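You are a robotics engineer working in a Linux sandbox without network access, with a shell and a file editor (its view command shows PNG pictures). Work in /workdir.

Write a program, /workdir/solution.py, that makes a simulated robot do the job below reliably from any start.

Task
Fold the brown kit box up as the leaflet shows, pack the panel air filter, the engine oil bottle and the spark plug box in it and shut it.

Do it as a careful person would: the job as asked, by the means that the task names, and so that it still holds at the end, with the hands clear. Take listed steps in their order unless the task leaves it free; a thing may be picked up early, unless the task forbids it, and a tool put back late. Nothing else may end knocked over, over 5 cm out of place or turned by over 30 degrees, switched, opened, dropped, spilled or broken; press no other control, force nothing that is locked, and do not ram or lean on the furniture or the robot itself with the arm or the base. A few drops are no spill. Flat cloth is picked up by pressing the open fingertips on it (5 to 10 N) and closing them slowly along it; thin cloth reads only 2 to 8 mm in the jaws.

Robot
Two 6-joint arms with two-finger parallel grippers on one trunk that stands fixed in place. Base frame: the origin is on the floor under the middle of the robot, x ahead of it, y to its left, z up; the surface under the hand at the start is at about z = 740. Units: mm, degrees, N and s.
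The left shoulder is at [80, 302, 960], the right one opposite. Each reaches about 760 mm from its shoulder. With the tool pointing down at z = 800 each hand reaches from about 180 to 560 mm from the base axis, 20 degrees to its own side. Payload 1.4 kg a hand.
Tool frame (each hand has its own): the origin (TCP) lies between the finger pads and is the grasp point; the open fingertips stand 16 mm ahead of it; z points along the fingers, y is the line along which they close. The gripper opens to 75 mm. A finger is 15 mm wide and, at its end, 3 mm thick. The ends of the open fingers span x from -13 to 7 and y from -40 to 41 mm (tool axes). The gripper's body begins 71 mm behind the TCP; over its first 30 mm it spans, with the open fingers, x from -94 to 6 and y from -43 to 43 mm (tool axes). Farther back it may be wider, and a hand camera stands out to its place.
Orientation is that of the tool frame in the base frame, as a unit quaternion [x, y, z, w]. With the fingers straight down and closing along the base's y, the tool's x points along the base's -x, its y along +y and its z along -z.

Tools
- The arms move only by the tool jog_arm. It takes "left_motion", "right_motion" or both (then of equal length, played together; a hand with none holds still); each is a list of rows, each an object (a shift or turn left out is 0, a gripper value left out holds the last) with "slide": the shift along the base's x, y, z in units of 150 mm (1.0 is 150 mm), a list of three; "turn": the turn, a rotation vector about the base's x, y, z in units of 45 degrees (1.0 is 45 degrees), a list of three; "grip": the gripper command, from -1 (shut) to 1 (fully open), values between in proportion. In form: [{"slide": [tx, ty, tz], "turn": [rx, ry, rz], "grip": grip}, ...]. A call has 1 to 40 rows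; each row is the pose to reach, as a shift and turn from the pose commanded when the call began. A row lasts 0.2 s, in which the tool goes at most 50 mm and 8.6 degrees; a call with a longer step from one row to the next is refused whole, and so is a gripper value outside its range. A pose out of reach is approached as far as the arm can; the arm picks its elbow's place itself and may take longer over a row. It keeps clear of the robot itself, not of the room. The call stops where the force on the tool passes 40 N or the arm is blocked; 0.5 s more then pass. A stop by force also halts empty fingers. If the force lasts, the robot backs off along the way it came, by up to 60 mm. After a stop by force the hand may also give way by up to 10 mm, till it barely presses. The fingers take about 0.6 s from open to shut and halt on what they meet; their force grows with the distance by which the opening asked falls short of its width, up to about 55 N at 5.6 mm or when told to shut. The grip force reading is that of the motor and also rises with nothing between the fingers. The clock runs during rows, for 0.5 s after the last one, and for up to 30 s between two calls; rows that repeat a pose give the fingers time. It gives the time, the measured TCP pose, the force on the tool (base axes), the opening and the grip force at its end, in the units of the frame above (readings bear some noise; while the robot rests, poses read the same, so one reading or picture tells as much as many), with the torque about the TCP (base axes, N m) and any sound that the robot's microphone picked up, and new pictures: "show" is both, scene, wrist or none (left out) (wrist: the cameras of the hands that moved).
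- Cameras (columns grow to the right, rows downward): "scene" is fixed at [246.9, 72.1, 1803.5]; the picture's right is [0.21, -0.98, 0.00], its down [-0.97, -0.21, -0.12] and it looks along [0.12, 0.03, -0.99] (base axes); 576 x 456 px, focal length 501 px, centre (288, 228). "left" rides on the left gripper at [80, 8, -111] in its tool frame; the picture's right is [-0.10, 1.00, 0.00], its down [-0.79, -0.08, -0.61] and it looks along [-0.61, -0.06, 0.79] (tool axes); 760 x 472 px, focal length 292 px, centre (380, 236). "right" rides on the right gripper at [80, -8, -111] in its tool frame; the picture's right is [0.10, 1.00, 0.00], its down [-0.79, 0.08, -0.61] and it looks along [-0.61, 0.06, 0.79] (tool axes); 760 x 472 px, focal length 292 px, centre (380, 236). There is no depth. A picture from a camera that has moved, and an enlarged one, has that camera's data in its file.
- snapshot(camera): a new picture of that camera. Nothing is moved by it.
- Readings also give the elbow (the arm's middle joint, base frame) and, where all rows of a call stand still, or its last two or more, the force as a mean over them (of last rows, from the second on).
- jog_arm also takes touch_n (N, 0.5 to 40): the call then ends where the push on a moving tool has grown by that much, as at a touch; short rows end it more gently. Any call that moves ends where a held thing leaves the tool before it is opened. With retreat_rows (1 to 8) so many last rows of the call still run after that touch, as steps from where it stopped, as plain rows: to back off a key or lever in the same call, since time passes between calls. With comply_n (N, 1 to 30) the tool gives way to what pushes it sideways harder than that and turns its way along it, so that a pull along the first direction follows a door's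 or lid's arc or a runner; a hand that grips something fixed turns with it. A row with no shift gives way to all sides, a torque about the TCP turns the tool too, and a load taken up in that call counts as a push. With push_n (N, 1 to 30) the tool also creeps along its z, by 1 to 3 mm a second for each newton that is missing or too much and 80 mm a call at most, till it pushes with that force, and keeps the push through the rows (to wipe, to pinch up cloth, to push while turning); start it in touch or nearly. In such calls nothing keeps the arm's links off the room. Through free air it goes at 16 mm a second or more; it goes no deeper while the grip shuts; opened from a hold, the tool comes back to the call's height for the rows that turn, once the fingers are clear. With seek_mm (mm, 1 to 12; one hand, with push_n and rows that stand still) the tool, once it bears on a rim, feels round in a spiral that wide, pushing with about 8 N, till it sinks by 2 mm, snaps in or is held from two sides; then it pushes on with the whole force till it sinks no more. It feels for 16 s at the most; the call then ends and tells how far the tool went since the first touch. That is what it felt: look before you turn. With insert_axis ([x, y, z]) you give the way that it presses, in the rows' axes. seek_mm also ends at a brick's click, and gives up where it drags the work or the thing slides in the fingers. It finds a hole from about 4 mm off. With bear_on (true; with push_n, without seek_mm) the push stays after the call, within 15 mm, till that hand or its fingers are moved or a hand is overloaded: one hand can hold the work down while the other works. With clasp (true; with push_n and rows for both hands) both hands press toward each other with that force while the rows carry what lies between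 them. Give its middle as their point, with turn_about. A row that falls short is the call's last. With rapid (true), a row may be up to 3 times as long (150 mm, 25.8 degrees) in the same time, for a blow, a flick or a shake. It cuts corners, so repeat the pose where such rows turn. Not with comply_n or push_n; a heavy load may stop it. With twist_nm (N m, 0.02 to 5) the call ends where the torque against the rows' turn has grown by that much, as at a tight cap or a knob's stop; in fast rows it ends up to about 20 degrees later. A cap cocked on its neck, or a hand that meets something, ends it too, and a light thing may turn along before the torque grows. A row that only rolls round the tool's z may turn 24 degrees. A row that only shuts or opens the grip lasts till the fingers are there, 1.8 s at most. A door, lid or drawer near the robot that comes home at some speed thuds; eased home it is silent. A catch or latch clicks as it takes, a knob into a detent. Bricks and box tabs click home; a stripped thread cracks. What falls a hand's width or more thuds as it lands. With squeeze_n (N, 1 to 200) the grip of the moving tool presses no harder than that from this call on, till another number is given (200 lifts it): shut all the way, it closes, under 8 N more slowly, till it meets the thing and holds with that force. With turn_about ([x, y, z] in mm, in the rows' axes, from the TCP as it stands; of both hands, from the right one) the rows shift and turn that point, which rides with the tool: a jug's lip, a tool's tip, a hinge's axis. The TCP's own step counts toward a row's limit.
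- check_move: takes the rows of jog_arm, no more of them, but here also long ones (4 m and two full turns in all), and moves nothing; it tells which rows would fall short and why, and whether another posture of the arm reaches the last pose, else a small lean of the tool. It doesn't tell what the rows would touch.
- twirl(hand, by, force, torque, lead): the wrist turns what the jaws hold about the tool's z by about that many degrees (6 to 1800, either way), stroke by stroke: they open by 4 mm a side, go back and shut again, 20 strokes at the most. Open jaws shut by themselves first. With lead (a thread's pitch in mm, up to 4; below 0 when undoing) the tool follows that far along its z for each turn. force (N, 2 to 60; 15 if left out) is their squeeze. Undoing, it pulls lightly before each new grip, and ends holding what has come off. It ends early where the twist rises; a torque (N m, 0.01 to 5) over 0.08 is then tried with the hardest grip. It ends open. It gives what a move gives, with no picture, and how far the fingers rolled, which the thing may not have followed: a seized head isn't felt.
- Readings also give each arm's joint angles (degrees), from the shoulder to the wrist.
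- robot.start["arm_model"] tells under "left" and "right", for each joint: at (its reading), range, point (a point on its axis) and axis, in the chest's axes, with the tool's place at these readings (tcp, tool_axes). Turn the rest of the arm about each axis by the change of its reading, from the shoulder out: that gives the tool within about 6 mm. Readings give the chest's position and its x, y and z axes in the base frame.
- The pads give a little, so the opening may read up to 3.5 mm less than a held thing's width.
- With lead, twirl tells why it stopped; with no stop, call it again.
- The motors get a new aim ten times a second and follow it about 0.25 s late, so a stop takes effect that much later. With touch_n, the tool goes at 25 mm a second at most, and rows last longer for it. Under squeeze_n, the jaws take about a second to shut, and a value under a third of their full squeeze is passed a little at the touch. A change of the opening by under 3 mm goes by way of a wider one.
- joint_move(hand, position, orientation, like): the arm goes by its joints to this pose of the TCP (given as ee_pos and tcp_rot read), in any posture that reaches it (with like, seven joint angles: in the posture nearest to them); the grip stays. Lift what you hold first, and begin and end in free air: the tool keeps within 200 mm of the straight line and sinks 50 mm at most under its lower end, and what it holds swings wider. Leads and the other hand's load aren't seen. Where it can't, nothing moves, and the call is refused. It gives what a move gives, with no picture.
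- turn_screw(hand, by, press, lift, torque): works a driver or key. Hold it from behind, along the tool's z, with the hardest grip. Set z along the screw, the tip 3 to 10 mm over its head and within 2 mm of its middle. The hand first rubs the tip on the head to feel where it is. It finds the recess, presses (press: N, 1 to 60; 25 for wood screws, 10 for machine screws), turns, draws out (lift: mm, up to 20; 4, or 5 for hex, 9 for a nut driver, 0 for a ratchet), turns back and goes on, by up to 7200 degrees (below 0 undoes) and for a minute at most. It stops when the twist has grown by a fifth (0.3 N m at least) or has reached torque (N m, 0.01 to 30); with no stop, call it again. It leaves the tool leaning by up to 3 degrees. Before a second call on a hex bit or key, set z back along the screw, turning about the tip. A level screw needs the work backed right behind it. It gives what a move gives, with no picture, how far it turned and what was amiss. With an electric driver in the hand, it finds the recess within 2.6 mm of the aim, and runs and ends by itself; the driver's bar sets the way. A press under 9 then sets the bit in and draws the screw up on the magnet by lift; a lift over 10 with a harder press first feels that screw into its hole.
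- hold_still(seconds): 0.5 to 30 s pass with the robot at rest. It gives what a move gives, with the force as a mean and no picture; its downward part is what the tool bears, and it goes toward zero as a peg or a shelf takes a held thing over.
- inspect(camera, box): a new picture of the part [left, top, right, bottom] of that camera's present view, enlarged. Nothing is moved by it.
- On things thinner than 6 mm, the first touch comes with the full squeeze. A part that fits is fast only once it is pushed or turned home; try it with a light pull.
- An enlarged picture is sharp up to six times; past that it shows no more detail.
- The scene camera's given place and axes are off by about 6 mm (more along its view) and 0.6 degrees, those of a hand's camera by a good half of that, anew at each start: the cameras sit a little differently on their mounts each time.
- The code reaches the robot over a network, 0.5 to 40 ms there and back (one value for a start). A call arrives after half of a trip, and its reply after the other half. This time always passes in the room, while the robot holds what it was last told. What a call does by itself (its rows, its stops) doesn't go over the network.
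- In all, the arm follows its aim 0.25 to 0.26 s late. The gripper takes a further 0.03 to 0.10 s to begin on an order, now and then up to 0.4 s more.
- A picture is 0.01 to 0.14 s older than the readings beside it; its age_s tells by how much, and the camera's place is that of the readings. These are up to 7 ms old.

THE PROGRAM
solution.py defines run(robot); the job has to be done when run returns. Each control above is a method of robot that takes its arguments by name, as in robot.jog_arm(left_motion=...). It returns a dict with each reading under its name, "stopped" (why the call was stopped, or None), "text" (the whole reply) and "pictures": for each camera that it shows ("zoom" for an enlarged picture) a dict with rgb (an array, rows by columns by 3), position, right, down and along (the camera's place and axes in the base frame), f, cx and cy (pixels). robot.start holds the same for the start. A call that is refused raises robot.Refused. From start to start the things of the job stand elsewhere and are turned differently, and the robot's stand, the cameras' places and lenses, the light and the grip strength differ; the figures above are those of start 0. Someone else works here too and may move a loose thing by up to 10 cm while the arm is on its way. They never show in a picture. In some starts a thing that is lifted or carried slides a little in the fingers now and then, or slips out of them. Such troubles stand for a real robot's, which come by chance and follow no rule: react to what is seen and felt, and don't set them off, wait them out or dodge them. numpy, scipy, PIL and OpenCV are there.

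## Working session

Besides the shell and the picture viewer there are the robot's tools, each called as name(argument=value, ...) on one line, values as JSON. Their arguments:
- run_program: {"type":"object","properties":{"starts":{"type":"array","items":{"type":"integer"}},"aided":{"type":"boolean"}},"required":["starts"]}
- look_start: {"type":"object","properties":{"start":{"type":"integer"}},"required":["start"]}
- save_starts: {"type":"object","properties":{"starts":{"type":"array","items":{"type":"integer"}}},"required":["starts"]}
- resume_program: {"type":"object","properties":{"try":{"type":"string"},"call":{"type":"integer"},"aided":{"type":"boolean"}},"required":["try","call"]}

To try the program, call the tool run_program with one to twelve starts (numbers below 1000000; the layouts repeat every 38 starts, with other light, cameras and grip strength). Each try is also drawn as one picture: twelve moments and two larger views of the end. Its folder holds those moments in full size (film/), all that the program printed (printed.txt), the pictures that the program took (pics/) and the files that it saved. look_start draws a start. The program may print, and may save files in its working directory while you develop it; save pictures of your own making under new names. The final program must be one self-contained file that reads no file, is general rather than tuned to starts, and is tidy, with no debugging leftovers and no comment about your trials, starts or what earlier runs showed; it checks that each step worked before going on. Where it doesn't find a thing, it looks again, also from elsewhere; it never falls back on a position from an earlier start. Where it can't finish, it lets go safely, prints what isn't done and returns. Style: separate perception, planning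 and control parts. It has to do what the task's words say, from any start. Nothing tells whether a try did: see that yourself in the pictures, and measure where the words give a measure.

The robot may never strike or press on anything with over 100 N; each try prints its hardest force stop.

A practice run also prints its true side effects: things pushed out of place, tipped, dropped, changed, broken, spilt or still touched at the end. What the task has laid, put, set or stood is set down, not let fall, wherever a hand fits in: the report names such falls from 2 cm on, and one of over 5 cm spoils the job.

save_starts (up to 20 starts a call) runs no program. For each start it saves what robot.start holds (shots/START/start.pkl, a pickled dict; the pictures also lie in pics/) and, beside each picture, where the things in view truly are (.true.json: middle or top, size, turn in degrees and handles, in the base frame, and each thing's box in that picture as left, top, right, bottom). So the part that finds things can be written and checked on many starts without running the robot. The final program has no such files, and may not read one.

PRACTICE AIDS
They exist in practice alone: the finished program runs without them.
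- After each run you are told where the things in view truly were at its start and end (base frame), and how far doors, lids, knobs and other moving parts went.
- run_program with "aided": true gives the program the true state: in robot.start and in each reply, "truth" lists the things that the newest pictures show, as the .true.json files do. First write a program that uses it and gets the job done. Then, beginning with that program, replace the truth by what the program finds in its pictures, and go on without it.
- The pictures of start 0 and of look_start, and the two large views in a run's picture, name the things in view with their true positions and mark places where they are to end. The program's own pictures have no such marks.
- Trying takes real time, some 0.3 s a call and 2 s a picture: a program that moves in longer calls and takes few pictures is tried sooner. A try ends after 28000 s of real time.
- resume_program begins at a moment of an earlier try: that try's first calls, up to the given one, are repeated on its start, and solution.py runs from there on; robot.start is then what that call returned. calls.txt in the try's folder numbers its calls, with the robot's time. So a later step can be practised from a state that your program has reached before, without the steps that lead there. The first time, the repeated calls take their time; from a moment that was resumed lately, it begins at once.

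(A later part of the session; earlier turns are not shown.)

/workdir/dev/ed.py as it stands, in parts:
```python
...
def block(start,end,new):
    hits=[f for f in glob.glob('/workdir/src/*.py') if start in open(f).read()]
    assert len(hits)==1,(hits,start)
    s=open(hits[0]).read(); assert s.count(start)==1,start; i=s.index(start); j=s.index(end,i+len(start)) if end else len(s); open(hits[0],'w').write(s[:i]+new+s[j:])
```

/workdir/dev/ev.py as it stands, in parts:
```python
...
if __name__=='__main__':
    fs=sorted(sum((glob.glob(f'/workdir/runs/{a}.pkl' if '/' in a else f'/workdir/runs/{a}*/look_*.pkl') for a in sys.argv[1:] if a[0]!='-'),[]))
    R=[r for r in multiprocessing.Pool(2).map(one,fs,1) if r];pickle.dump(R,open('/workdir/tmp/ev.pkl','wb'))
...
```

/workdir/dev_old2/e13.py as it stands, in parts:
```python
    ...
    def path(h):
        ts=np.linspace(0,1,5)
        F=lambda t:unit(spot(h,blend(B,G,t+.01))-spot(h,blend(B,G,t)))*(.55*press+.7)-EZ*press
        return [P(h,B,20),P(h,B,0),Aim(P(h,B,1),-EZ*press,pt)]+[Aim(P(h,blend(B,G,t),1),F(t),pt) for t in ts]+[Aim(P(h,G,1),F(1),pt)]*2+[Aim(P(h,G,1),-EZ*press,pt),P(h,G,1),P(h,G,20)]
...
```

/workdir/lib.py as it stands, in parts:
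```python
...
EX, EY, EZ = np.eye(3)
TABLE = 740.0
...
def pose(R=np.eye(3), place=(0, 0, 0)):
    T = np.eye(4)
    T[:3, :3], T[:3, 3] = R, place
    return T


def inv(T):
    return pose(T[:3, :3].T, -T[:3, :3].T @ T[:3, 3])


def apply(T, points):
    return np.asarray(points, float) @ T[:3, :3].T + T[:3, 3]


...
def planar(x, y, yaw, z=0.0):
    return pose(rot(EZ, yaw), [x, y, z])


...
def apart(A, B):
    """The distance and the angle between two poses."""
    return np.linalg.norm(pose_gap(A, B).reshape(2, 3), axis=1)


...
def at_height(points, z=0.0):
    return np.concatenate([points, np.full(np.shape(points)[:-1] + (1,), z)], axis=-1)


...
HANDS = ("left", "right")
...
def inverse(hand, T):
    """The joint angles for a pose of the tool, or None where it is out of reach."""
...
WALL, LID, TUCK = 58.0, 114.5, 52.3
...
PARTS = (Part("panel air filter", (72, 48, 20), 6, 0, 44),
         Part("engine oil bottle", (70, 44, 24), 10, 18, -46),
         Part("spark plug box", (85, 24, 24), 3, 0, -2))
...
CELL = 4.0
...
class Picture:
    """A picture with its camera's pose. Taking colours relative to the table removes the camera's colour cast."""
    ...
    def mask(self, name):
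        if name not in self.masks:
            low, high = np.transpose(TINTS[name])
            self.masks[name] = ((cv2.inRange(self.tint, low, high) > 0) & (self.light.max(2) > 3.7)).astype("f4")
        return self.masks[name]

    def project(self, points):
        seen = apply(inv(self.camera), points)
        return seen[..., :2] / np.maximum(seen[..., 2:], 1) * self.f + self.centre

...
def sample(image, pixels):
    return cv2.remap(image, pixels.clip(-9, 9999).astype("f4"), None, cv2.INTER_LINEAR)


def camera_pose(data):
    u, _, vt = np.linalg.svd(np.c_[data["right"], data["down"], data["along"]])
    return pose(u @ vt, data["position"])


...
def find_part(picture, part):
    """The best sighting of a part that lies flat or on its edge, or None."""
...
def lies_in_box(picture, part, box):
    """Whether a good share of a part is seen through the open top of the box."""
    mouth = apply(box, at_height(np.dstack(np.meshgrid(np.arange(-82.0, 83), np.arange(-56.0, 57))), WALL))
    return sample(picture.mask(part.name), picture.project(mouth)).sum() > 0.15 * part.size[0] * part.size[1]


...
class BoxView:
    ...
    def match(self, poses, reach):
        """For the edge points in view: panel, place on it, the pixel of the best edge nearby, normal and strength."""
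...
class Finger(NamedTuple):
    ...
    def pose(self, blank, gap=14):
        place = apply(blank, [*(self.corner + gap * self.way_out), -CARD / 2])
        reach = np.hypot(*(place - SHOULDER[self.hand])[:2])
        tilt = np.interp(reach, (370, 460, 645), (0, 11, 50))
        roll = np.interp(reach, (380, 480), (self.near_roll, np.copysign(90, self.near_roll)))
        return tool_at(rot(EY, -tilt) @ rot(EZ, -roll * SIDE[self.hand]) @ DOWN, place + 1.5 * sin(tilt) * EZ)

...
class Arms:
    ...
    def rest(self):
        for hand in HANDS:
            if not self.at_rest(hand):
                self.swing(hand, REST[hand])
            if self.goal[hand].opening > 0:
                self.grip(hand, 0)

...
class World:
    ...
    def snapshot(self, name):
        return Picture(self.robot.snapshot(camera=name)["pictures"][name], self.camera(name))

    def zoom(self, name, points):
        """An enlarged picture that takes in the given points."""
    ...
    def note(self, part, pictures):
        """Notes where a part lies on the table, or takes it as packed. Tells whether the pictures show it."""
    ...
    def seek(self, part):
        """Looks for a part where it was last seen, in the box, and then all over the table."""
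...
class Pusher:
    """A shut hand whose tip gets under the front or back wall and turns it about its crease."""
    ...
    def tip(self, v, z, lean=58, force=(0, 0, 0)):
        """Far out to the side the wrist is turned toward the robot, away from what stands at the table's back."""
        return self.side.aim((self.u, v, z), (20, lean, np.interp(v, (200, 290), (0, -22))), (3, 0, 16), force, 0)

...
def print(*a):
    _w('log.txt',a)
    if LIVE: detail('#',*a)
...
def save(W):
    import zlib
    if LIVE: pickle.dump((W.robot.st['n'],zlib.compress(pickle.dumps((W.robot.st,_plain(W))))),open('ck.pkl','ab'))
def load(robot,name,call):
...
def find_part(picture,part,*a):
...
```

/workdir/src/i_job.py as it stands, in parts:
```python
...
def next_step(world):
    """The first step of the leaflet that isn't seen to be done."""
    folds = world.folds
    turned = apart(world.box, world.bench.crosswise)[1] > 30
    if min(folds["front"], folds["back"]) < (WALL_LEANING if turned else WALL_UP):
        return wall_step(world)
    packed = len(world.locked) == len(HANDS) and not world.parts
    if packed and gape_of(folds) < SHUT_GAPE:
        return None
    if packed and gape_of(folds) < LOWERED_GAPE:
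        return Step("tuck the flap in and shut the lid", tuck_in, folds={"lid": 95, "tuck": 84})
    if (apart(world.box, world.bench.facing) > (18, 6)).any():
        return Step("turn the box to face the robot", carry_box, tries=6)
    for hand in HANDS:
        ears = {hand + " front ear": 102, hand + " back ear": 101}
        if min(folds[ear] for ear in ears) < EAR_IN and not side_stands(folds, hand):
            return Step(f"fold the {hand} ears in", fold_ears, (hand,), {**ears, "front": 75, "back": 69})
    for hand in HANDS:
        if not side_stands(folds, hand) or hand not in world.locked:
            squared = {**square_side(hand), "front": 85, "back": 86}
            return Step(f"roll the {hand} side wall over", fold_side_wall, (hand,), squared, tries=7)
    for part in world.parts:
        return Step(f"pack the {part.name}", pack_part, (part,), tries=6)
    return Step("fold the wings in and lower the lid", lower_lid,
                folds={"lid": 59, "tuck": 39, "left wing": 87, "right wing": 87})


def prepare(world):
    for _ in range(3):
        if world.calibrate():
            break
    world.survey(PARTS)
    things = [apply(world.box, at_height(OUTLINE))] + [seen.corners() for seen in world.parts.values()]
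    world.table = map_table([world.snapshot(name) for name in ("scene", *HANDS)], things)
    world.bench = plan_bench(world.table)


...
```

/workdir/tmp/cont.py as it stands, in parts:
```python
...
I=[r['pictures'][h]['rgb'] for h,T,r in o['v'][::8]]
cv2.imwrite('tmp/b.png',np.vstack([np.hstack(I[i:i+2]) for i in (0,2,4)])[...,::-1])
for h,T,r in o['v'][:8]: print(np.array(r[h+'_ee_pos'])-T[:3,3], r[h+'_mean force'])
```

```bash
cd /workdir; ls runs/111_start5264/pics | grep png | tail -23 | tr '\n' ' '; python3 - <<'E'
from PIL import Image
import glob
S=Image.new('RGB',(1800,900))
for r,d in enumerate(('4941','5264')):
    fs=sorted(glob.glob(f'runs/111_start{d}/pics/*.png'))[-22:]
    x=0
    for f in (fs[3],fs[4],fs[6]):
        im=Image.open(f).convert('RGB'); print(f,im.size); im=im.resize((600,int(im.size[1]*600/im.size[0])))
        S.paste(im,(x,r*450)); x+=600
S.save('tmp/a.png')
E
```

```text
450_right.png 464_zoom.png 465_zoom.png 466_zoom.png 467_zoom.png 468_zoom.png 472_right.png 477_left.png 482_left.png 487_right.png 492_left.png 498_right.png 501_zoom.png 502_zoom.png 503_zoom.png 504_zoom.png 505_zoom.png 508_right.png 513_left.png 518_left.png 523_right.png 528_left.png 534_right.png runs/111_start4941/pics/472_zoom.png (576, 456)
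runs/111_start4941/pics/473_zoom.png (576, 456)
runs/111_start4941/pics/481_left.png (760, 472)
runs/111_start5264/pics/467_zoom.png (576, 456)
runs/111_start5264/pics/468_zoom.png (576, 456)
runs/111_start5264/pics/477_left.png (760, 472)
```

View /workdir/tmp/a.png

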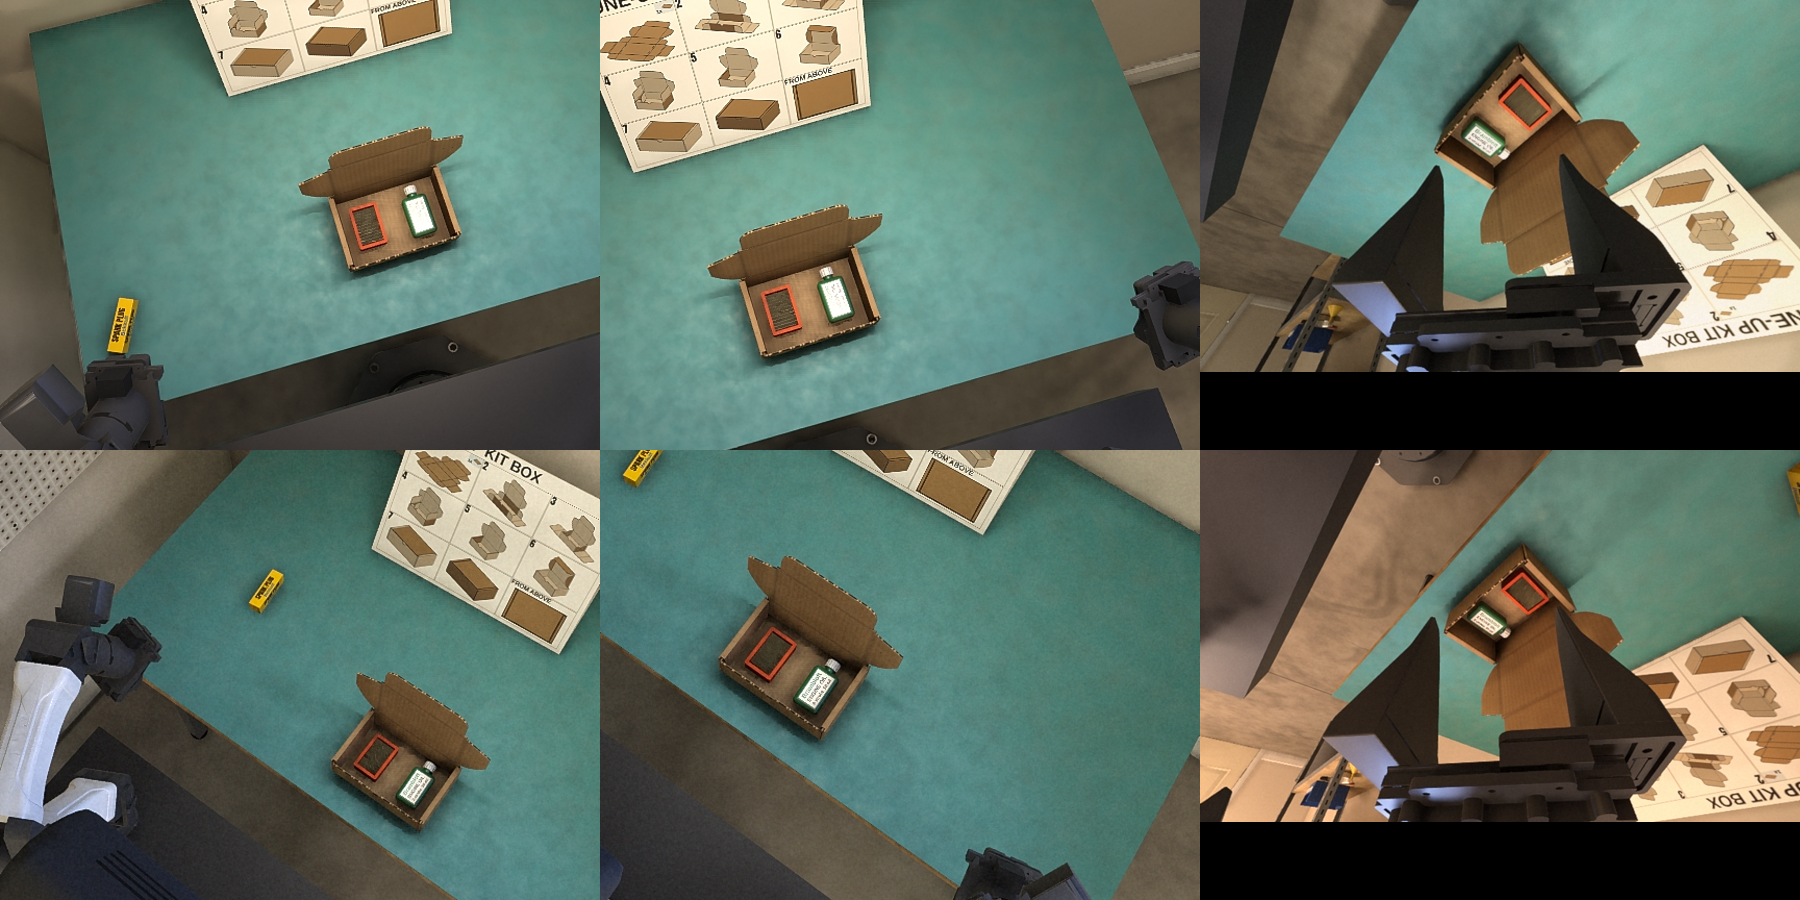

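```bash
cd /workdir; cat runs/111_start4941/pics/472_zoom.json | head -c 600; echo; cat > tmp/inbox.py <<'E'
import sys; sys.path.insert(0,'/workdir')
from lib import *
import glob, json
from PIL import Image
def pic(f):
    j=json.load(open(f[:-3]+'json')); j=j.get('camera',j) if isinstance(j.get('camera'),dict) else j
    j['rgb']=np.array(Image.open(f).convert('RGB')); return Picture(j,camera_pose(j))
def groups(d):
    fs=sorted(glob.glob(d+'/pics/*.png'));out=[];cur=[];last=-9
    for f in fs:
        n=int(os.path.basename(f)[:3])
        if 'zoom' in f and n==last+1: cur.append(f)
        else:
            if len(cur)>=3: out.append(cur)
            cur=[f] if 'zoom' in f else []
        last=n
    if len(cur)>=3: out.append(cur)
    return [g for g in out if int(os.path.basename(g[0])[:3])>330]
if __name__=='__main__':
  box=planar(420,0,-89,TABLE+1.5)
  mouth = apply(box, at_height(np.dstack(np.meshgrid(np.arange(-82.0, 83), np.arange(-56.0, 57))), WALL))
  for d in sorted(glob.glob('runs/104_*')+glob.glob('runs/111_*')):
    G=groups(d);k=[i for i,g in enumerate(G) if len(g)==5]
    if not k: continue
    s=d[-4:]
    for i in [k[0]-1]+k[:4]:
        g=G[i];P=[pic(f) for f in [g[0]]+g[3:]]
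        A=[[int(sample(p.mask(n),p.project(mouth)).sum()) for p in P] for n in [q.name for q in PARTS]]
        s+=' | '+' '.join(f'{a[0]}/{max(a[1:],default=0)}' for a in A)
    builtins.print(s)
E
python3 tmp/inbox.py
```

```text
{"position": [232.1, 80.8, 1844.0], "right": [-0.2634, -0.9647, 0.0], "down": [-0.9384, 0.2562, -0.2321], "along": [0.2239, -0.0611, -0.9727], "f": 635.0, "cx": 365.8, "cy": 177.8, "age_s": 0.117}
3800 | 0/0 0/0 0/0 | 1560/1830 0/0 0/0 | 1554/1823 626/435 31/40 | 1574/1891 598/413 722/603
3841 | 0/0 0/0 0/0 | 1526/1671 0/0 0/0 | 1526/1647 793/494 47/83 | 1563/1731 790/481 1944/2299
3932 | 0/0 0/0 0/0 | 1615/1664 0/0 0/0 | 1608/1670 812/606 30/13 | 1632/1746 819/612 1831/2018
3989 | 0/0 0/0 0/0 | 1683/1756 0/0 0/0 | 1677/1748 658/363 38/52 | 1665/1817 649/318 793/563
3992 | 1413/1739 0/0 0/0 | 1423/1739 790/556 46/80 | 1459/1875 753/539 939/993
4032 | 0/0 0/0 0/0 | 1369/1489 0/0 0/0 | 1364/1497 0/0 0/0 | 1361/1493 698/289 33/28 | 1365/1496 703/294 32/32
4071 | 0/0 0/0 0/0 | 0/0 0/0 0/0 | 1492/1870 0/0 0/0 | 1496/1883 904/582 45/80 | 1519/1891 863/595 828/848
4113 | 0/0 0/0 0/0 | 1428/1626 0/0 0/0 | 1425/1621 610/223 3/2 | 1457/1743 580/208 116/31
4155 | 0/0 0/0 0/0 | 1379/1614 0/0 0/0 | 1344/1611 0/0 0/0 | 1380/1612 716/455 27/59 | 1405/1726 709/463 989/908
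4204 | 0/0 0/0 0/0 | 1215/1394 0/0 0/0 | 1204/1404 848/620 31/54 | 1267/1524 840/676 1436/1687
4245 | 0/0 0/0 0/0 | 1512/1650 0/0 0/0 | 1514/1659 773/410 44/71 | 1543/1759 764/449 1822/2090
4941 | 0/0 0/0 0/0 | 1248/1280 0/0 0/0 | 1250/1277 718/401 44/94 | 1253/1272 717/380 44/99
4986 | 0/0 0/0 0/0 | 1607/1784 0/0 0/0 | 1593/1779 686/406 37/55 | 1632/1878 671/381 851/739
5026 | 0/0 0/0 0/0 | 0/0 0/0 0/0 | 0/0 0/0 0/0 | 1539/1743 0/0 0/0 | 1542/1746 733/583 19/22
5065 | 0/0 0/0 0/0 | 1358/1561 0/0 0/0 | 1360/1555 906/722 23/44 | 1355/1599 910/735 1916/2208
5106 | 0/0 0/0 0/0 | 1769/1857 0/0 0/0 | 1765/1870 866/640 56/112 | 1760/1866 854/642 74/105 | 1680/1919 828/629 2120/2498
5146 | 0/0 0/0 0/0 | 1632/1935 0/0 0/0 | 1621/1944 634/431 41/60 | 1505/1958 625/440 1881/2169
5185 | 0/0 0/0 0/0 | 1425/1613 0/0 0/0 | 1425/1608 721/406 35/64 | 1454/1665 711/404 738/567
5225 | 0/0 0/0 0/0 | 1611/1888 0/0 0/0 | 1593/1892 0/0 0/0 | 1199/1391 0/0 1475/1702
5264 | 0/0 0/0 0/0 | 0/0 0/0 0/0 | 1696/2114 0/0 0/3 | 1700/2118 573/377 12/23 | 1693/2114 580/375 18/26
5303 | 0/0 0/0 0/0 | 1936/2178 0/0 0/0 | 1913/2160 461/160 22/37 | 1753/2188 424/122 509/349
5345 | 822/844 0/0 0/0 | 816/916 663/528 24/42 | 700/863 642/494 63/51
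```

```bash
cd /workdir; python3 - <<'E'
import sys; sys.path.insert(0,'tmp')
from inbox import *
S=Image.new('RGB',(1728,912))
for i,(d,j) in enumerate((('111_start5225',1),('111_start5225',2),('104_start4113',2),('111_start5303',2),('111_start5345',2))):
    G=[g for g in groups('runs/'+d) if len(g)==5]
    S.paste(Image.open(G[j][0]).convert('RGB').resize((576,456)),(i%3*576,i//3*456)); builtins.print(G[j][0])
fs=sorted(glob.glob('runs/111_start5225/pics/*.png')); G=[g for g in groups('runs/111_start5225') if len(g)==5]
k=fs.index(G[1][-1]); builtins.print(fs[k:k+6])
S.paste(Image.open(fs[k+2]).convert('RGB').resize((576,358)),(1152,456))
S.save('tmp/a.png')
E
```

```text
runs/111_start5225/pics/496_zoom.png
runs/111_start5225/pics/534_zoom.png
runs/104_start4113/pics/545_zoom.png
runs/111_start5303/pics/460_zoom.pngTraceback (most recent call last):
  File "<stdin>", line 6, in <module>
IndexError: list index out of range
```

View /workdir/tmp/a.png

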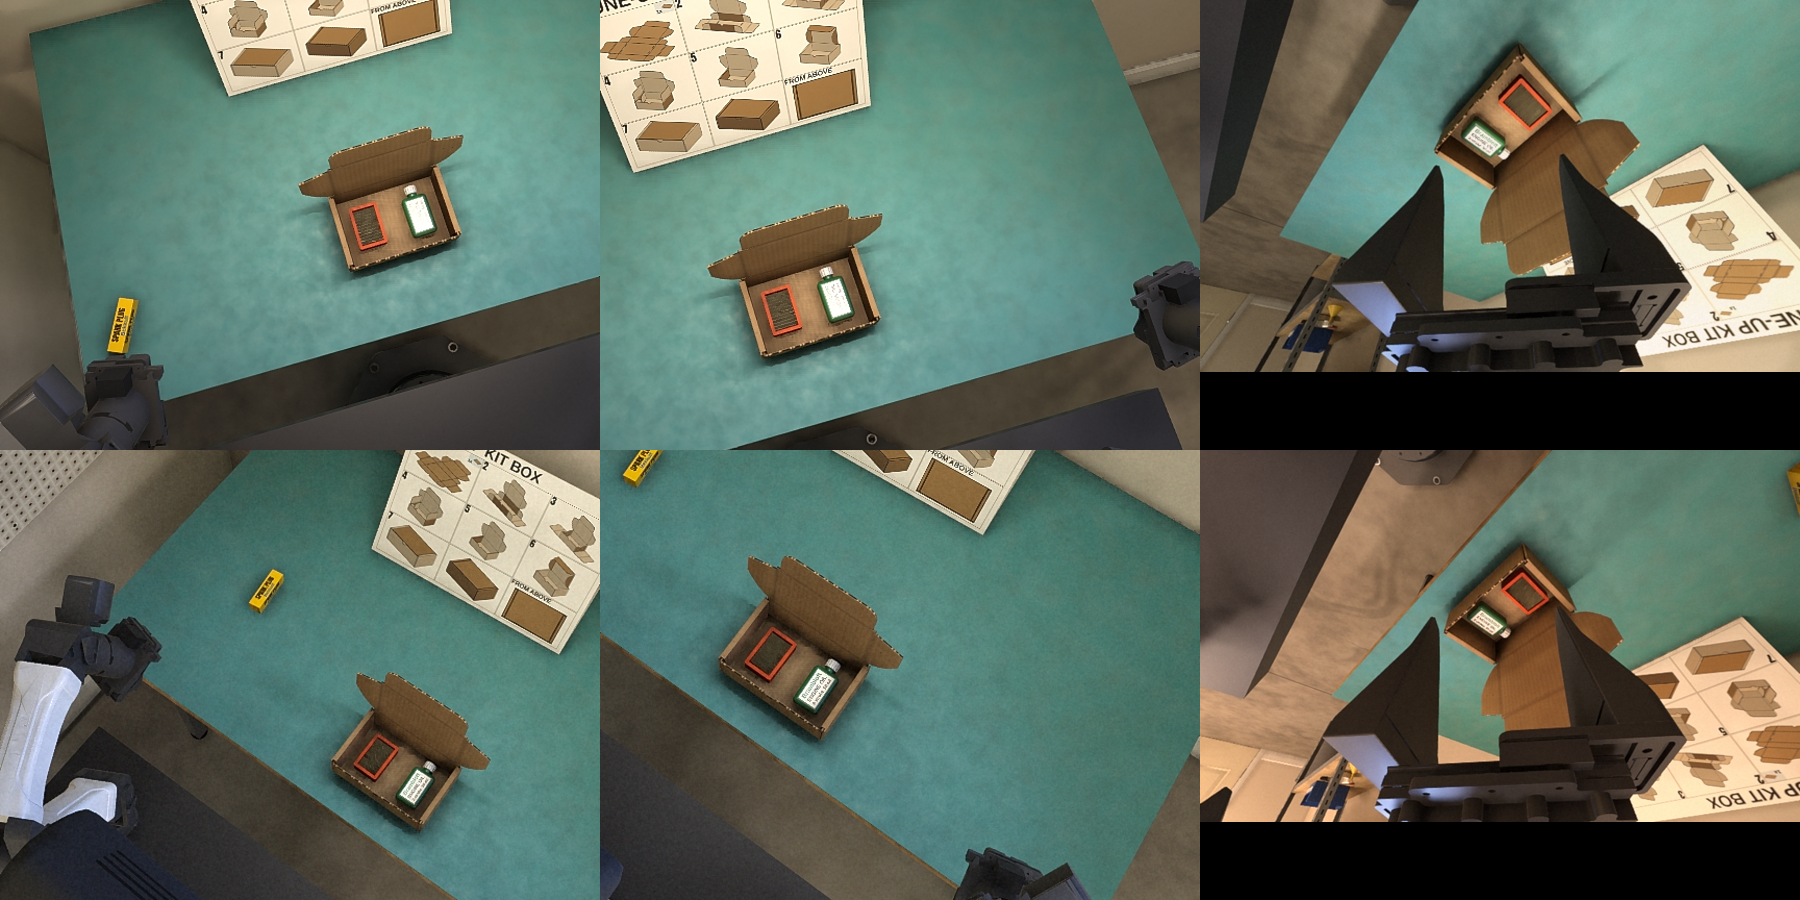

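```bash
cd /workdir; python3 - <<'E'
import sys; sys.path.insert(0,'tmp')
from inbox import *
S=Image.new('RGB',(1296,684))
for i,(d,j) in enumerate((('111_start5225',1),('111_start5225',2),('104_start4113',2),('111_start5303',2),('111_start5345',-1))):
    G=[g for g in groups('runs/'+d) if len(g)==5]
    S.paste(Image.open(G[j][0]).convert('RGB').resize((432,342)),(i%3*432,i//3*342))
fs=sorted(glob.glob('runs/111_start5225/pics/*.png')); G=[g for g in groups('runs/111_start5225') if len(g)==5]
k=fs.index(G[1][-1]); builtins.print([f[-13:] for f in fs[k:k+8]])
S.paste(Image.open(fs[k+2]).convert('RGB').resize((432,268)),(864,342))
S.save('tmp/b.png')
E
```

```text
['/500_zoom.png', '503_right.png', '508_right.png', '/514_left.png', '/520_left.png', '/534_zoom.png', '/535_zoom.png', '/536_zoom.png']
```

View /workdir/tmp/b.png

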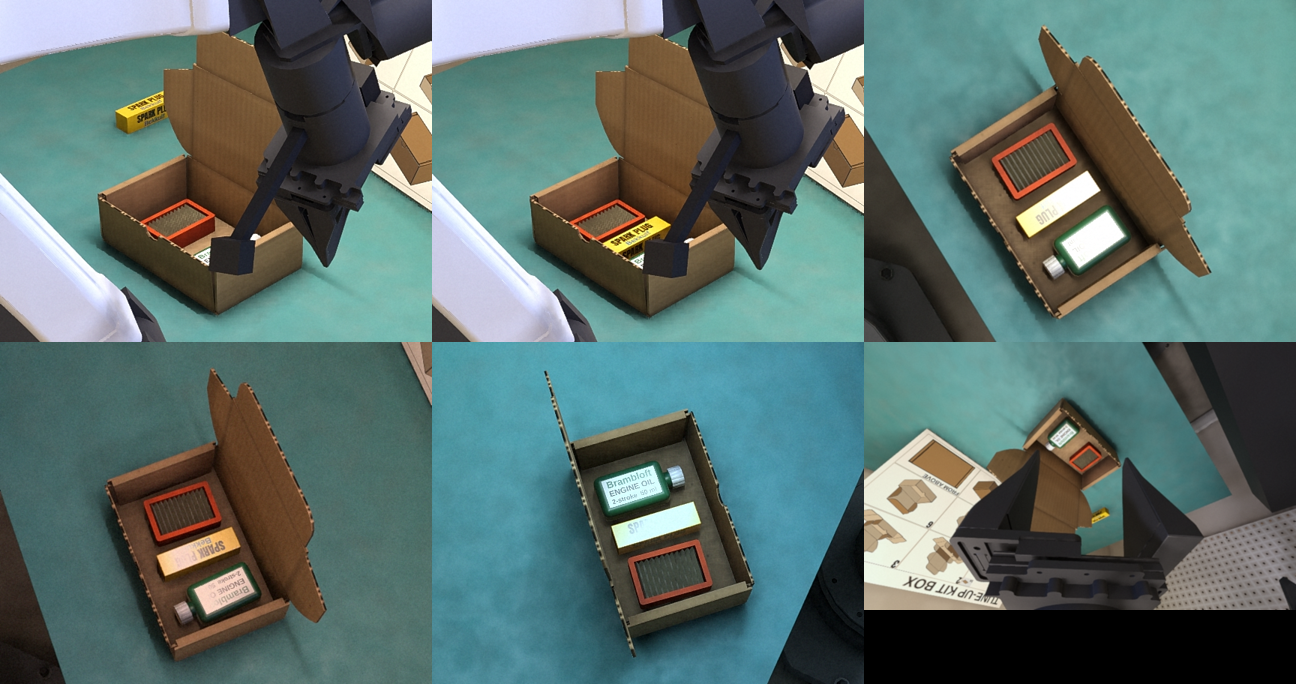

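```bash
cd /workdir; python3 - <<'E'
import sys; sys.path.insert(0,'tmp')
from inbox import *
for d in sorted(glob.glob('runs/100_*')):
    L=[l.split()[:1]+[l] for l in open(d+'/log.txt') if re.match(r'\d+ \d+s',l)]
    ns=[int(l[0]) for l in L if 'pack the' in l[1] or 'wings' in l[1]]
    fs=sorted(glob.glob(d+'/look_*.pkl'));s=d[-2:]
    for n in ns:
        f=[f for f in fs if int(f[-8:-4])<=n][-1];D=pickle.load(open(f,'rb'));box=D['got'][0]
        mouth = apply(box, at_height(np.dstack(np.meshgrid(np.arange(-82.0, 83), np.arange(-56.0, 57))), WALL))
        P=[Picture(dict(p,rgb=cv2.imdecode(p['png'],1)),p['camera']) for p in D['pics']]
        s+=' | '+' '.join('/'.join(str(int(sample(p.mask(q.name),p.project(mouth)).sum())) for p in P) for q in PARTS)
    builtins.print(s.replace('0/0/0','-'))
E
grep -n "def viewing_pose" -A14 src/f_plan.py
```

```text
15 | - - - | 1370/532/1896 - - | 1375/553/1953 735/554/0 24/9/0 | 1408/661/1299 718/546/0 91/1487/1999
31 | - - - | 1688/592/2167 - - | 1677/605/2161 784/819/97 34/5/20 | 1702/704/1440 787/814/74 2125/1697/2277
32 | - - - | 1402/548/2197 - - | 1402/554/2218 824/847/115 26/0/21 | 1436/663/1486 847/907/60 1824/1489/2354
35 | - - - | 1935/538/2148 - - | 1928/543/2171 693/589/0 6/344/0 | 1960/579/1734 664/602/0 2094/1765/2429
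36 | - - - | 1468/487/2259 - - | 1463/521/2207 683/604/2 18/105/0 | 1473/604/1585 666/615/0 386/1560/2444
t6 | - - 0/2/0 | 1499/546/2088 - - | 1504/549/2008 742/927/124 44/310/37 | 1542/684/1336 719/862/119 196/1552/2340
63 | - - - | 1303/536/2176 - - | 1306/537/2181 827/861/131 36/20/10 | 1299/569/1649 818/839/89 69/1718/2423
66 | 0/2/0 - - | 0/3/0 - - | 1522/588/2236 - - | 1514/573/2154 707/925/121 11/49/23 | 1534/607/1562 678/861/103 720/1551/2337
67 | - - - | 1348/557/2136 - - | 1347/580/2145 759/550/8 23/51/0 | 1371/655/1389 739/554/0 682/1571/2229
68 | - - - | 1396/593/2229 - - | 1388/601/2249 675/790/133 12/10/22 | 1386/602/2212 686/772/128 9/5/26 | 1383/687/1564 647/766/103 54/1664/1988
71 | - - - | 1316/487/2224 - - | 1314/520/2244 726/545/10 29/2/8 | 1359/553/1529 708/445/0 137/1311/2212
72 | 0/13/0 - - | 1354/635/2176 - - | 1356/569/2099 721/697/137 37/0/21 | 1393/611/1570 645/573/90 152/1627/2096
56:def viewing_pose(model, target, tilt, turn=0, roll=0, distance=300):
57-    """A pose within reach from which the hand's camera has a target in view beyond the fingertips."""
58-    away = np.subtract(target, SHOULDER[model.hand])
59-    heading = np.degrees(np.arctan2(away[1], away[0]))
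60-    for share, back in itertools.product((1, 0.7, 0.4, 0), range(0, 260, 10)):
61-        R = rot(EZ, heading + share * turn) @ rot(EY, -tilt) @ rot(EZ, share * (roll - turn)) @ DOWN
62-        T = tool_at(R, target - back * rot(EZ, heading)[:, 0], (80 - 0.353 * distance, 0, 0.936 * distance - 111))
63-        T[2, 3] = max(T[2, 3], TABLE + 110)
64-        if model.reaches(T, 8) and abs(apply(T, HAND_CORNERS)[:, 1]).max() < SIDE_LIMIT:
65-            return T
66-    return REST[model.hand]
67-
68-
69-class Bench(NamedTuple):
70-    """The two poses of the box: crosswise, with the lid to the right, and facing, with the lid away from the robot."""
```

```bash
cd /workdir; ./ed <<'E'
sub('''    """A thing to pack: its coloured body, the length of its cap, and its place to the left in the box."""
    name: str
    size: tuple
    rounding: float
    cap: float
    slot: float
''','''    """A thing to pack."""
    name: str
    size: tuple  # of its coloured body
    rounding: float  # of that body's edges
    cap: float  # how far its cap stands out
    slot: float  # its place to the left in the box
    patch: float  # the area of its colour that can't be put down to another part
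''')
sub('6, 0, 44),','6, 0, 44, 400),')
sub('10, 18, -46),','10, 18, -46, 200),')
sub('3, 0, -2))','3, 0, -2, 600))')
sub('''    """Whether a good share of a part is seen through the open top of the box."""
    mouth = apply(box, at_height(np.dstack(np.meshgrid(np.arange(-82.0, 83), np.arange(-56.0, 57))), WALL))
    return sample(picture.mask(part.name), picture.project(mouth)).sum() > 0.15 * part.size[0] * part.size[1]
''','''    """Whether a part's colour is seen through the open top of the box."""
    return sample(picture.mask(part.name), picture.project(apply(box, MOUTH))).sum() > part.patch
''')
sub('''np.arange(-800, 800, CELL)))
''','''np.arange(-800, 800, CELL)))
MOUTH = at_height(np.dstack(np.meshgrid(np.arange(-82.0, 83), np.arange(-56.0, 57))), WALL)  # the box's open top
''')
sub('''        """Finds these parts: from above, or else with the hands' cameras."""
        self.arms.rest()
        halves = [self.zoom("scene", at_height([(x, y * s) for x in (200, 800) for y in (-90, 620)], TABLE))
                  for s in (1, -1)]
        for part in parts:
            if not self.note(part, halves):
''','''        """Finds these parts: with the hands at rest, or else by taking their cameras round."""
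        self.arms.rest()
        pictures = [self.zoom("scene", at_height([(x, y * s) for x in (200, 800) for y in (-90, 620)], TABLE))
                    for s in (1, -1)]
        if self.brought:
            pictures += [self.zoom(name, apply(self.box, 2 * MOUTH.reshape(-1, 3) - WALL * EZ)) for name in CAMERAS]
        for part in parts:
            if not self.note(part, pictures):
''')
E
sed -i 's/("scene", \*HANDS)/CAMERAS/' src/*.py; grep -n "^HANDS\|^SIDE\b" src/*.py; grep -n CAMERAS src/*.py; awk 'NR>236 && NR<262' runs/111_start5390/calls.txt | tr '\n' '|'; cat src/b_arm.py | sed -n 1,100p; grep -n "def plan_bench" -A22 src/f_plan.py
```

```text
src/b_arm.py:5:HANDS = ("left", "right")
src/b_arm.py:6:SIDE = {"left": 1.0, "right": -1.0}
src/g_control.py:207:        for name in CAMERAS:
src/g_control.py:255:            pictures = [self.zoom(name, corners) for name in CAMERAS]
src/g_control.py:284:            pictures += [self.zoom(name, apply(self.box, 2 * MOUTH.reshape(-1, 3) - WALL * EZ)) for name in CAMERAS]
src/i_job.py:67:    world.table = map_table([world.snapshot(name) for name in CAMERAS], things)
237 265.8 s joint_move|238 268.1 s jog_arm|239 269.6 s jog_arm|240 270.9 s jog_arm|241 271.7 s jog_arm|242 272.7 s jog_arm|243 274.0 s jog_arm|244 276.2 s jog_arm|245 278.2 s jog_arm|246 281.9 s jog_arm|247 282.9 s joint_move|248 284.4 s jog_arm|249 284.4 s inspect|250 284.5 s inspect|251 284.5 s inspect|252 289.0 s joint_move|253 291.4 s jog_arm|254 292.9 s jog_arm|255 294.3 s jog_arm|256 295.0 s jog_arm|257 296.3 s jog_arm|258 297.6 s jog_arm|259 299.8 s jog_arm|260 302.3 s jog_arm|261 306.1 s jog_arm|# ======================================================================================================
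# Models: the arms
# ======================================================================================================

HANDS = ("left", "right")
SIDE = {"left": 1.0, "right": -1.0}
SHOULDER = {hand: np.array([60, 300 * s, 960]) for hand, s in SIDE.items()}
DOWN = np.diag([-1.0, 1.0, -1.0])
TIP = (0, 0, 16)
JOINT_LOW = np.array([-148, -88, 25, -88, 2, -110.0])
JOINT_HIGH = np.array([173, 118, 175, 88, 178, 110.0])
JOINT_ZERO = np.array([0, 0, 90, 0, 90, 0.0])
JOINT_POINTS = np.array([[0, 0, 0], [20, 0, 0], [20, 0, 264], [265, 0, 324], [339, 0, 324], [374.3, 0, 324]])
LINK_MASSES = ((1, 1.5, (20, 0, 132)), (2, 1.0, (140, 0, 318)), (3, 0.47, (320, 0, 360)),
               (4, 0.4, (342, 0, 326)), (5, 0.7, (420, 0, 320)))
MOTOR_GIVE = np.array([0.17, 0.15, 0.11, 3.4, 4.3, 4.8])  # degrees per N m, seen in the readings
LINK_GIVE = np.array([0.12, 0.03, 0.10, 0.35, 0.4, 0.45])  # degrees per N m, not seen in them
DEAD_BAND = np.array([0.08, 0.18, 0.16, 0.3, 0.33, 0.35])  # degrees by which friction holds a joint back
HAND_CORNERS = np.array([(x, y * s, z) for s in (1, -1) for x, y, z in (
    (6, 0, 16), (6, 45, -55), (-94, 45, -55), (-94, 45, -101), (6, 45, -101), (97, 22, -104), (97, 22, -134),
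    (-10, 35, -190))], float)


def other(hand):
    return HANDS[hand == "left"]


def tool_at(R, place, point=TIP):
    """The pose of the tool, turned by R, that brings one of its points to a place."""
    return pose(R, np.asarray(place, float) - R @ np.asarray(point, float))


def joint_axes(hand):
    return np.array([-SIDE[hand] * EZ, EY, EY, EY, SIDE[hand] * EZ, -SIDE[hand] * EX])


def link_poses(hand, q):
    turns = map(hinge, JOINT_POINTS + SHOULDER[hand], joint_axes(hand), q - JOINT_ZERO)
    return list(itertools.accumulate(turns, np.matmul))


def forward(hand, q):
    return link_poses(hand, q)[-1] @ pose(np.c_[-EZ, EY, EX], SHOULDER[hand] + [505.3, 0, 280])


def inverse(hand, T):
    """The joint angles for a pose of the tool, or None where it is out of reach."""
    s = SIDE[hand]
    wrist = apply(T, [-44, 0, -166.3]) - SHOULDER[hand]
    heading = np.degrees(np.arctan2(wrist[1], wrist[0]))
    R = rot(EZ, -heading) @ T[:3, :3]
    swing = np.degrees(np.arcsin(np.clip(R[1, 2], -1, 1)))
    pitch = np.degrees(np.arctan2(-R[2, 2], R[0, 2]))
    rest = rot(EZ, -swing) @ rot(EY, -pitch) @ R
    roll = np.degrees(np.arctan2(rest[2, 1], rest[1, 1]))
    out, up = np.hypot(wrist[0], wrist[1]) - 20 - 74 * cos(pitch), wrist[2] + 74 * sin(pitch)
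    upper, fore, span = 264.0, np.hypot(245, 60), np.hypot(out, up)
    if not abs(upper - fore) < span < upper + fore:
        return None
    lean = np.degrees(np.arctan2(out, up) - np.arccos((upper**2 + span**2 - fore**2) / (2 * upper * span)))
    elbow = np.degrees(np.arccos((span**2 - upper**2 - fore**2) / (2 * upper * fore)) + np.arctan2(60, 245))
    return np.array([-s * heading, lean, elbow, pitch - lean - elbow + 90, 90 + s * swing, -s * roll])


def joint_lines(hand, links):
    points = [apply(link, point) for link, point in zip(links, JOINT_POINTS + SHOULDER[hand])]
    return np.array(points), np.array([link[:3, :3] @ axis for link, axis in zip(links, joint_axes(hand))])


def joint_torques(hand, q, wrench):
    """The joint torques (N m) that match a force and a torque (N mm) at the TCP."""
    points, axes = joint_lines(hand, link_poses(hand, q))
    return np.c_[np.cross(axes, forward(hand, q)[:3, 3] - points), axes] @ wrench / 1000


def gravity_torques(hand, q):
    links = link_poses(hand, q)
    points, axes = joint_lines(hand, links)
    torques, borne, moment = np.zeros(6), 0.0, np.zeros(3)
    for j, mass, centre in LINK_MASSES[::-1]:
        borne += mass
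        moment += mass * apply(links[j], SHOULDER[hand] + centre)
        lever = moment - borne * points[j]
        torques[j] = 9.81e-3 * (lever[0] * axes[j, 1] - lever[1] * axes[j, 0])
    return torques


class ArmModel:
    """Where an arm's tool and camera truly are for given motor readings, learnt from views of the blank.

    The parameters are the shoulder's pose, the joints' offsets, the camera's mount and the joints' sag.
    """
    MEAN = np.r_[np.zeros(18), 0, 0.02, 0.06, 0.4, 0.3, 0]
    SPREAD = np.r_[20, 20, 10, 1, 1, 0.3, 2, 1, 1, 4, 4, 4, 4, 4, 6, 0.35, 0.35, 0.35, 0.01, 0.02, 0.04, 0.1, 0.2, 0.01]
    PLAY = np.array([0, 0, 0, 0.08, 0.08, 0])
    VIEW_NOISE = np.array([0.5, 0.5, 0.4, 0.12, 0.12, 0.12])

    def __init__(self, hand, given_mount):
        self.hand, self.given_mount = hand, given_mount
        self.set(self.MEAN)
75:def plan_bench(table):
76-    """Puts the box as near the arms' best distance as it can be with its floor on the table and its flaps free."""
77-    room = distance_from(~table)
78-
79-    def cost(x):
80-        under_floor, beyond = on_grid(room, [(x, 0)]), on_grid(room, [(x + 190, y) for y in (-40, 40)])
81-        return abs(x - 410) + 3 * max(0, 95 - under_floor.min()) + 6 * max(0, 42 - beyond.min())
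82-
83-    x = min(range(370, 465, 5), key=cost)
84-    return Bench(planar(x, 0, 180, TABLE + CARD / 2), planar(max(x - 10, 425), 0, -90, TABLE + CARD / 2))
85-
86-
87-# Inner corners of the blank's outline, each with the direction that leads out of it.
88-NOOKS = {"notch": ((0, -112), (0, -1)), "front ear": ((151, -67), (0.7, -0.7)), "back ear": ((151, 67), (0.7, 0.7)),
89-         "wing": ((108, 124), (0.92, 0.4)), "tuck": ((88, 230), (0.8, 0.6))}
90-NOOK_PAIRS = (("front ear", "back ear"), ("front ear", "tuck"), ("front ear", "wing"), ("notch", "tuck"),
91-              ("wing", "wing"), ("tuck", "wing"))
92-OVERHANG = 50  # how far a sliding fingertip may follow the blank over the table's front edge
93-
94-
95-def slide_stations(blank, goal):
96-    middle = planar(0, 55, 0)
97-    return [blend(blank @ middle, goal @ middle, t) @ inv(middle) for t in np.linspace(0, 1, 13)]
```

```bash
cd /workdir; ./ed <<'E'
sub('HANDS = ("left", "right")\n','HANDS = ("left", "right")\nCAMERAS = ("scene", *HANDS)\n')
block('    def note(self, part, pictures):','    def seek(self, part):','''    def note_on_table(self, part, pictures):
        """Notes where a part lies outside the box. Tells whether the pictures show that."""
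        sightings = [seen for seen in (find_part(picture, part) for picture in pictures)
                     if seen and (abs(apply(inv(self.box), seen.pose[:3, 3])[:2]) > (95, 62)).any()]
        if part in self.parts and any(apart(seen.pose, self.parts[part].pose)[0] < 15 for seen in sightings):
            sightings.append(self.parts[part]._replace(misfit=3))
        if sightings:
            self.parts[part] = min(sightings, key=lambda seen: seen.misfit)
        return bool(sightings)

    def note_packed(self, part, cameras):
        """Strikes a part off the list if one of these cameras sees it in the box. Tells whether one does."""
        around = apply(self.box, MOUTH.reshape(-1, 3) * (2, 2, 1))
        packed = part in self.brought and any(lies_in_box(self.zoom(name, around), part, self.box) for name in cameras)
        if packed:
            del self.parts[part]
        return packed

    def survey(self, parts):
        """Finds these parts: with the hands at rest, or else by taking their cameras round."""
        self.arms.rest()
        halves = [self.zoom("scene", at_height([(x, y * s) for x in (200, 800) for y in (-90, 620)], TABLE))
                  for s in (1, -1)]
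        for part in parts:
            if not (self.note_on_table(part, halves) or self.note_packed(part, CAMERAS)):
                self.seek(part)

''')
sub('''            pictures = [self.snapshot(hand)]
            self.arms.rest()
            if self.note(part, pictures):
                return
''','''            found = self.note_on_table(part, [self.snapshot(hand)]) or self.note_packed(part, [hand, "scene"])
            self.arms.rest()
            if found:
                return
''')
E
./mk 'USE_TRUTH=False'; sed -n 100,147p src/b_arm.py; python3 - <<'E'
from lib import *
class W: arms=None
for b in ((367,0,175),(372,0,175),(377,3,175),(369,0.6,178.2),(385,0,180),(410,0,175)):
    W.box=planar(*b,TABLE+1.5);p=Pusher(W,'right',-20,35)
    for a in ((330,70,50),(315,20,50),(300,8),(255,12)):
        builtins.print(b,a,p.tip(*a).T[:3,3],inverse('right',p.tip(*a).T))
E
```

```text
        self.hand, self.given_mount = hand, given_mount
        self.set(self.MEAN)

    def set(self, x):
        foot = pose(place=SHOULDER[self.hand] - 40 * EZ)
        self.x, self.offsets, self.sag = x, x[6:12], x[18:]
        self.base = foot @ small_pose(x[:6]) @ inv(foot)
        self.mount = self.given_mount @ small_pose(x[12:18])

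    def bend(self, torques):
        return self.offsets + self.sag * torques + self.PLAY * np.tanh(torques / 0.03)

    def tool(self, q, torques=None):
        torques = gravity_torques(self.hand, q) if torques is None else torques
        return self.base @ forward(self.hand, q + self.bend(torques))

    def joints(self, T):
        q = inverse(self.hand, inv(self.base) @ T)
        return None if q is None else q - self.bend(gravity_torques(self.hand, q - self.offsets))

    def reaches(self, T, margin=5):
        """Whether a pose lies within the joints' ranges and keeps the hand off the robot's own base plate."""
        q = inverse(self.hand, inv(self.base) @ T)
        if q is None or min(*(q - self.offsets - JOINT_LOW), *(JOINT_HIGH - q + self.offsets)) < margin:
            return False
        corners = apply(inv(self.base) @ T, HAND_CORNERS)
        return np.hypot((corners[:, 0] - 150).clip(0), (abs(corners[:, 2] - 830) - 45).clip(0)).min() > 25

    def learn(self, views):
        """Fits the parameters to pairs of joint readings and measured camera poses."""
        loads = [gravity_torques(self.hand, q) for q, _ in views]

        def misfit(x):
            self.set(x)
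            gaps = [pose_gap(self.tool(q, load), camera @ inv(self.mount)) for (q, camera), load in zip(views, loads)]
            return np.r_[np.ravel(gaps / self.VIEW_NOISE), (x - self.MEAN) / self.SPREAD]

        self.set(least_squares(misfit, self.x + 1e-3, method="lm", x_scale=self.SPREAD).x)


def room_between(models, poses):
    """The least gap between the two hands and wrists, taken as balls, for poses that are within reach."""
    balls, radii = [], np.array([35, 55, 38])
    for hand, T in poses.items():
        wrist = models[hand].base @ link_poses(hand, inverse(hand, inv(models[hand].base) @ T))[3]
        balls.append(np.r_[apply(T, [(-44, 0, -150), (-55, 0, -78)]), apply(wrist, [SHOULDER[hand] + [399, 0, 390]])])
    return (np.linalg.norm(balls[0][:, None] - balls[1], axis=2) - radii - radii[:, None]).min()

(367, 0, 175) (330, 70, 50) [ 310.4 -336.8  821.8] [-39.7  12.4 149.7   1.6  39.    4.5]
(367, 0, 175) (315, 20, 50) [ 311.7 -321.8  771.8] [-36.5  26.3 153.8 -20.1  40.    9.3]
(367, 0, 175) (300, 8) [ 312.4 -308.   758. ] [-37.1  37.4 154.4 -33.4  32.4  13.1]
(367, 0, 175) (255, 12) [ 318.  -264.4  762. ] [-26.2  36.6 154.5 -36.   33.3  16.9]
(372, 0, 175) (330, 70, 50) [ 315.4 -336.8  821.8] [-38.9  13.  149.1   0.8  39.2   5.7]
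(372, 0, 175) (315, 20, 50) [ 316.7 -321.8  771.8] [-35.7  26.7 153.1 -20.6  40.2  10.4]
(372, 0, 175) (300, 8) [ 317.4 -308.   758. ] [-36.3  37.6 153.7 -34.1  32.7  14.4]
(372, 0, 175) (255, 12) [ 323.  -264.4  762. ] [-25.7  36.8 153.7 -36.1  33.5  17.9]
(377, 3, 175) (330, 70, 50) [ 320.4 -333.8  821.8] [-37.5  13.2 149.1  -1.   39.6   7.7]
(377, 3, 175) (315, 20, 50) [ 321.7 -318.8  771.8] [-34.4  26.9 153.  -22.1  40.7  12.3]
(377, 3, 175) (300, 8) [ 322.4 -305.   758. ] [-34.9  38.  153.7 -36.3  33.2  16.7]
(377, 3, 175) (255, 12) [ 328.  -261.4  762. ] [-24.5  37.2 153.3 -37.8  34.1  19.8]
(369, 0.6, 178.2) (330, 70, 50) [ 331.3 -338.8  821.8] [-36.8  16.5 143.6   4.   38.9   4. ]
(369, 0.6, 178.2) (315, 20, 50) [ 331.7 -323.8  771.8] [-33.9  28.4 147.7 -15.3  39.8   8.3]
(369, 0.6, 178.2) (300, 8) [ 331.7 -310.   758. ] [-34.5  38.  148.3 -27.   32.2  12. ]
(369, 0.6, 178.2) (255, 12) [ 334.9 -266.1  762. ] [-24.7  37.  148.3 -27.8  32.6  14.1]
(385, 0, 180) (330, 70, 50) [ 357.9 -340.4  821.8] [-33.7  20.5 137.6   4.6  39.3   6. ]
(385, 0, 180) (315, 20, 50) [ 357.9 -325.4  771.8] [-31.1  31.  141.4 -12.8  40.1   9.9]
(385, 0, 180) (300, 8) [ 357.4 -311.6  758. ] [-31.6  39.4 142.3 -24.1  32.6  13.9]
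(385, 0, 180) (255, 12) [ 359.3 -267.6  762. ] [-22.8  38.6 141.8 -23.   32.7  14.3]
(410, 0, 175) (330, 70, 50) [ 353.4 -336.8  821.8] [-33.7  17.3 143.6  -3.9  41.   13.3]
(410, 0, 175) (315, 20, 50) [ 354.7 -321.8  771.8] [-30.8  29.6 146.9 -22.5  42.2  17.3]
(410, 0, 175) (300, 8) [ 355.4 -308.   758. ] [-31.2  39.5 148.  -37.1  34.9  22.7]
(410, 0, 175) (255, 12) [ 361.  -264.4  762. ] [-22.   38.7 146.7 -35.7  35.2  23.6]
```

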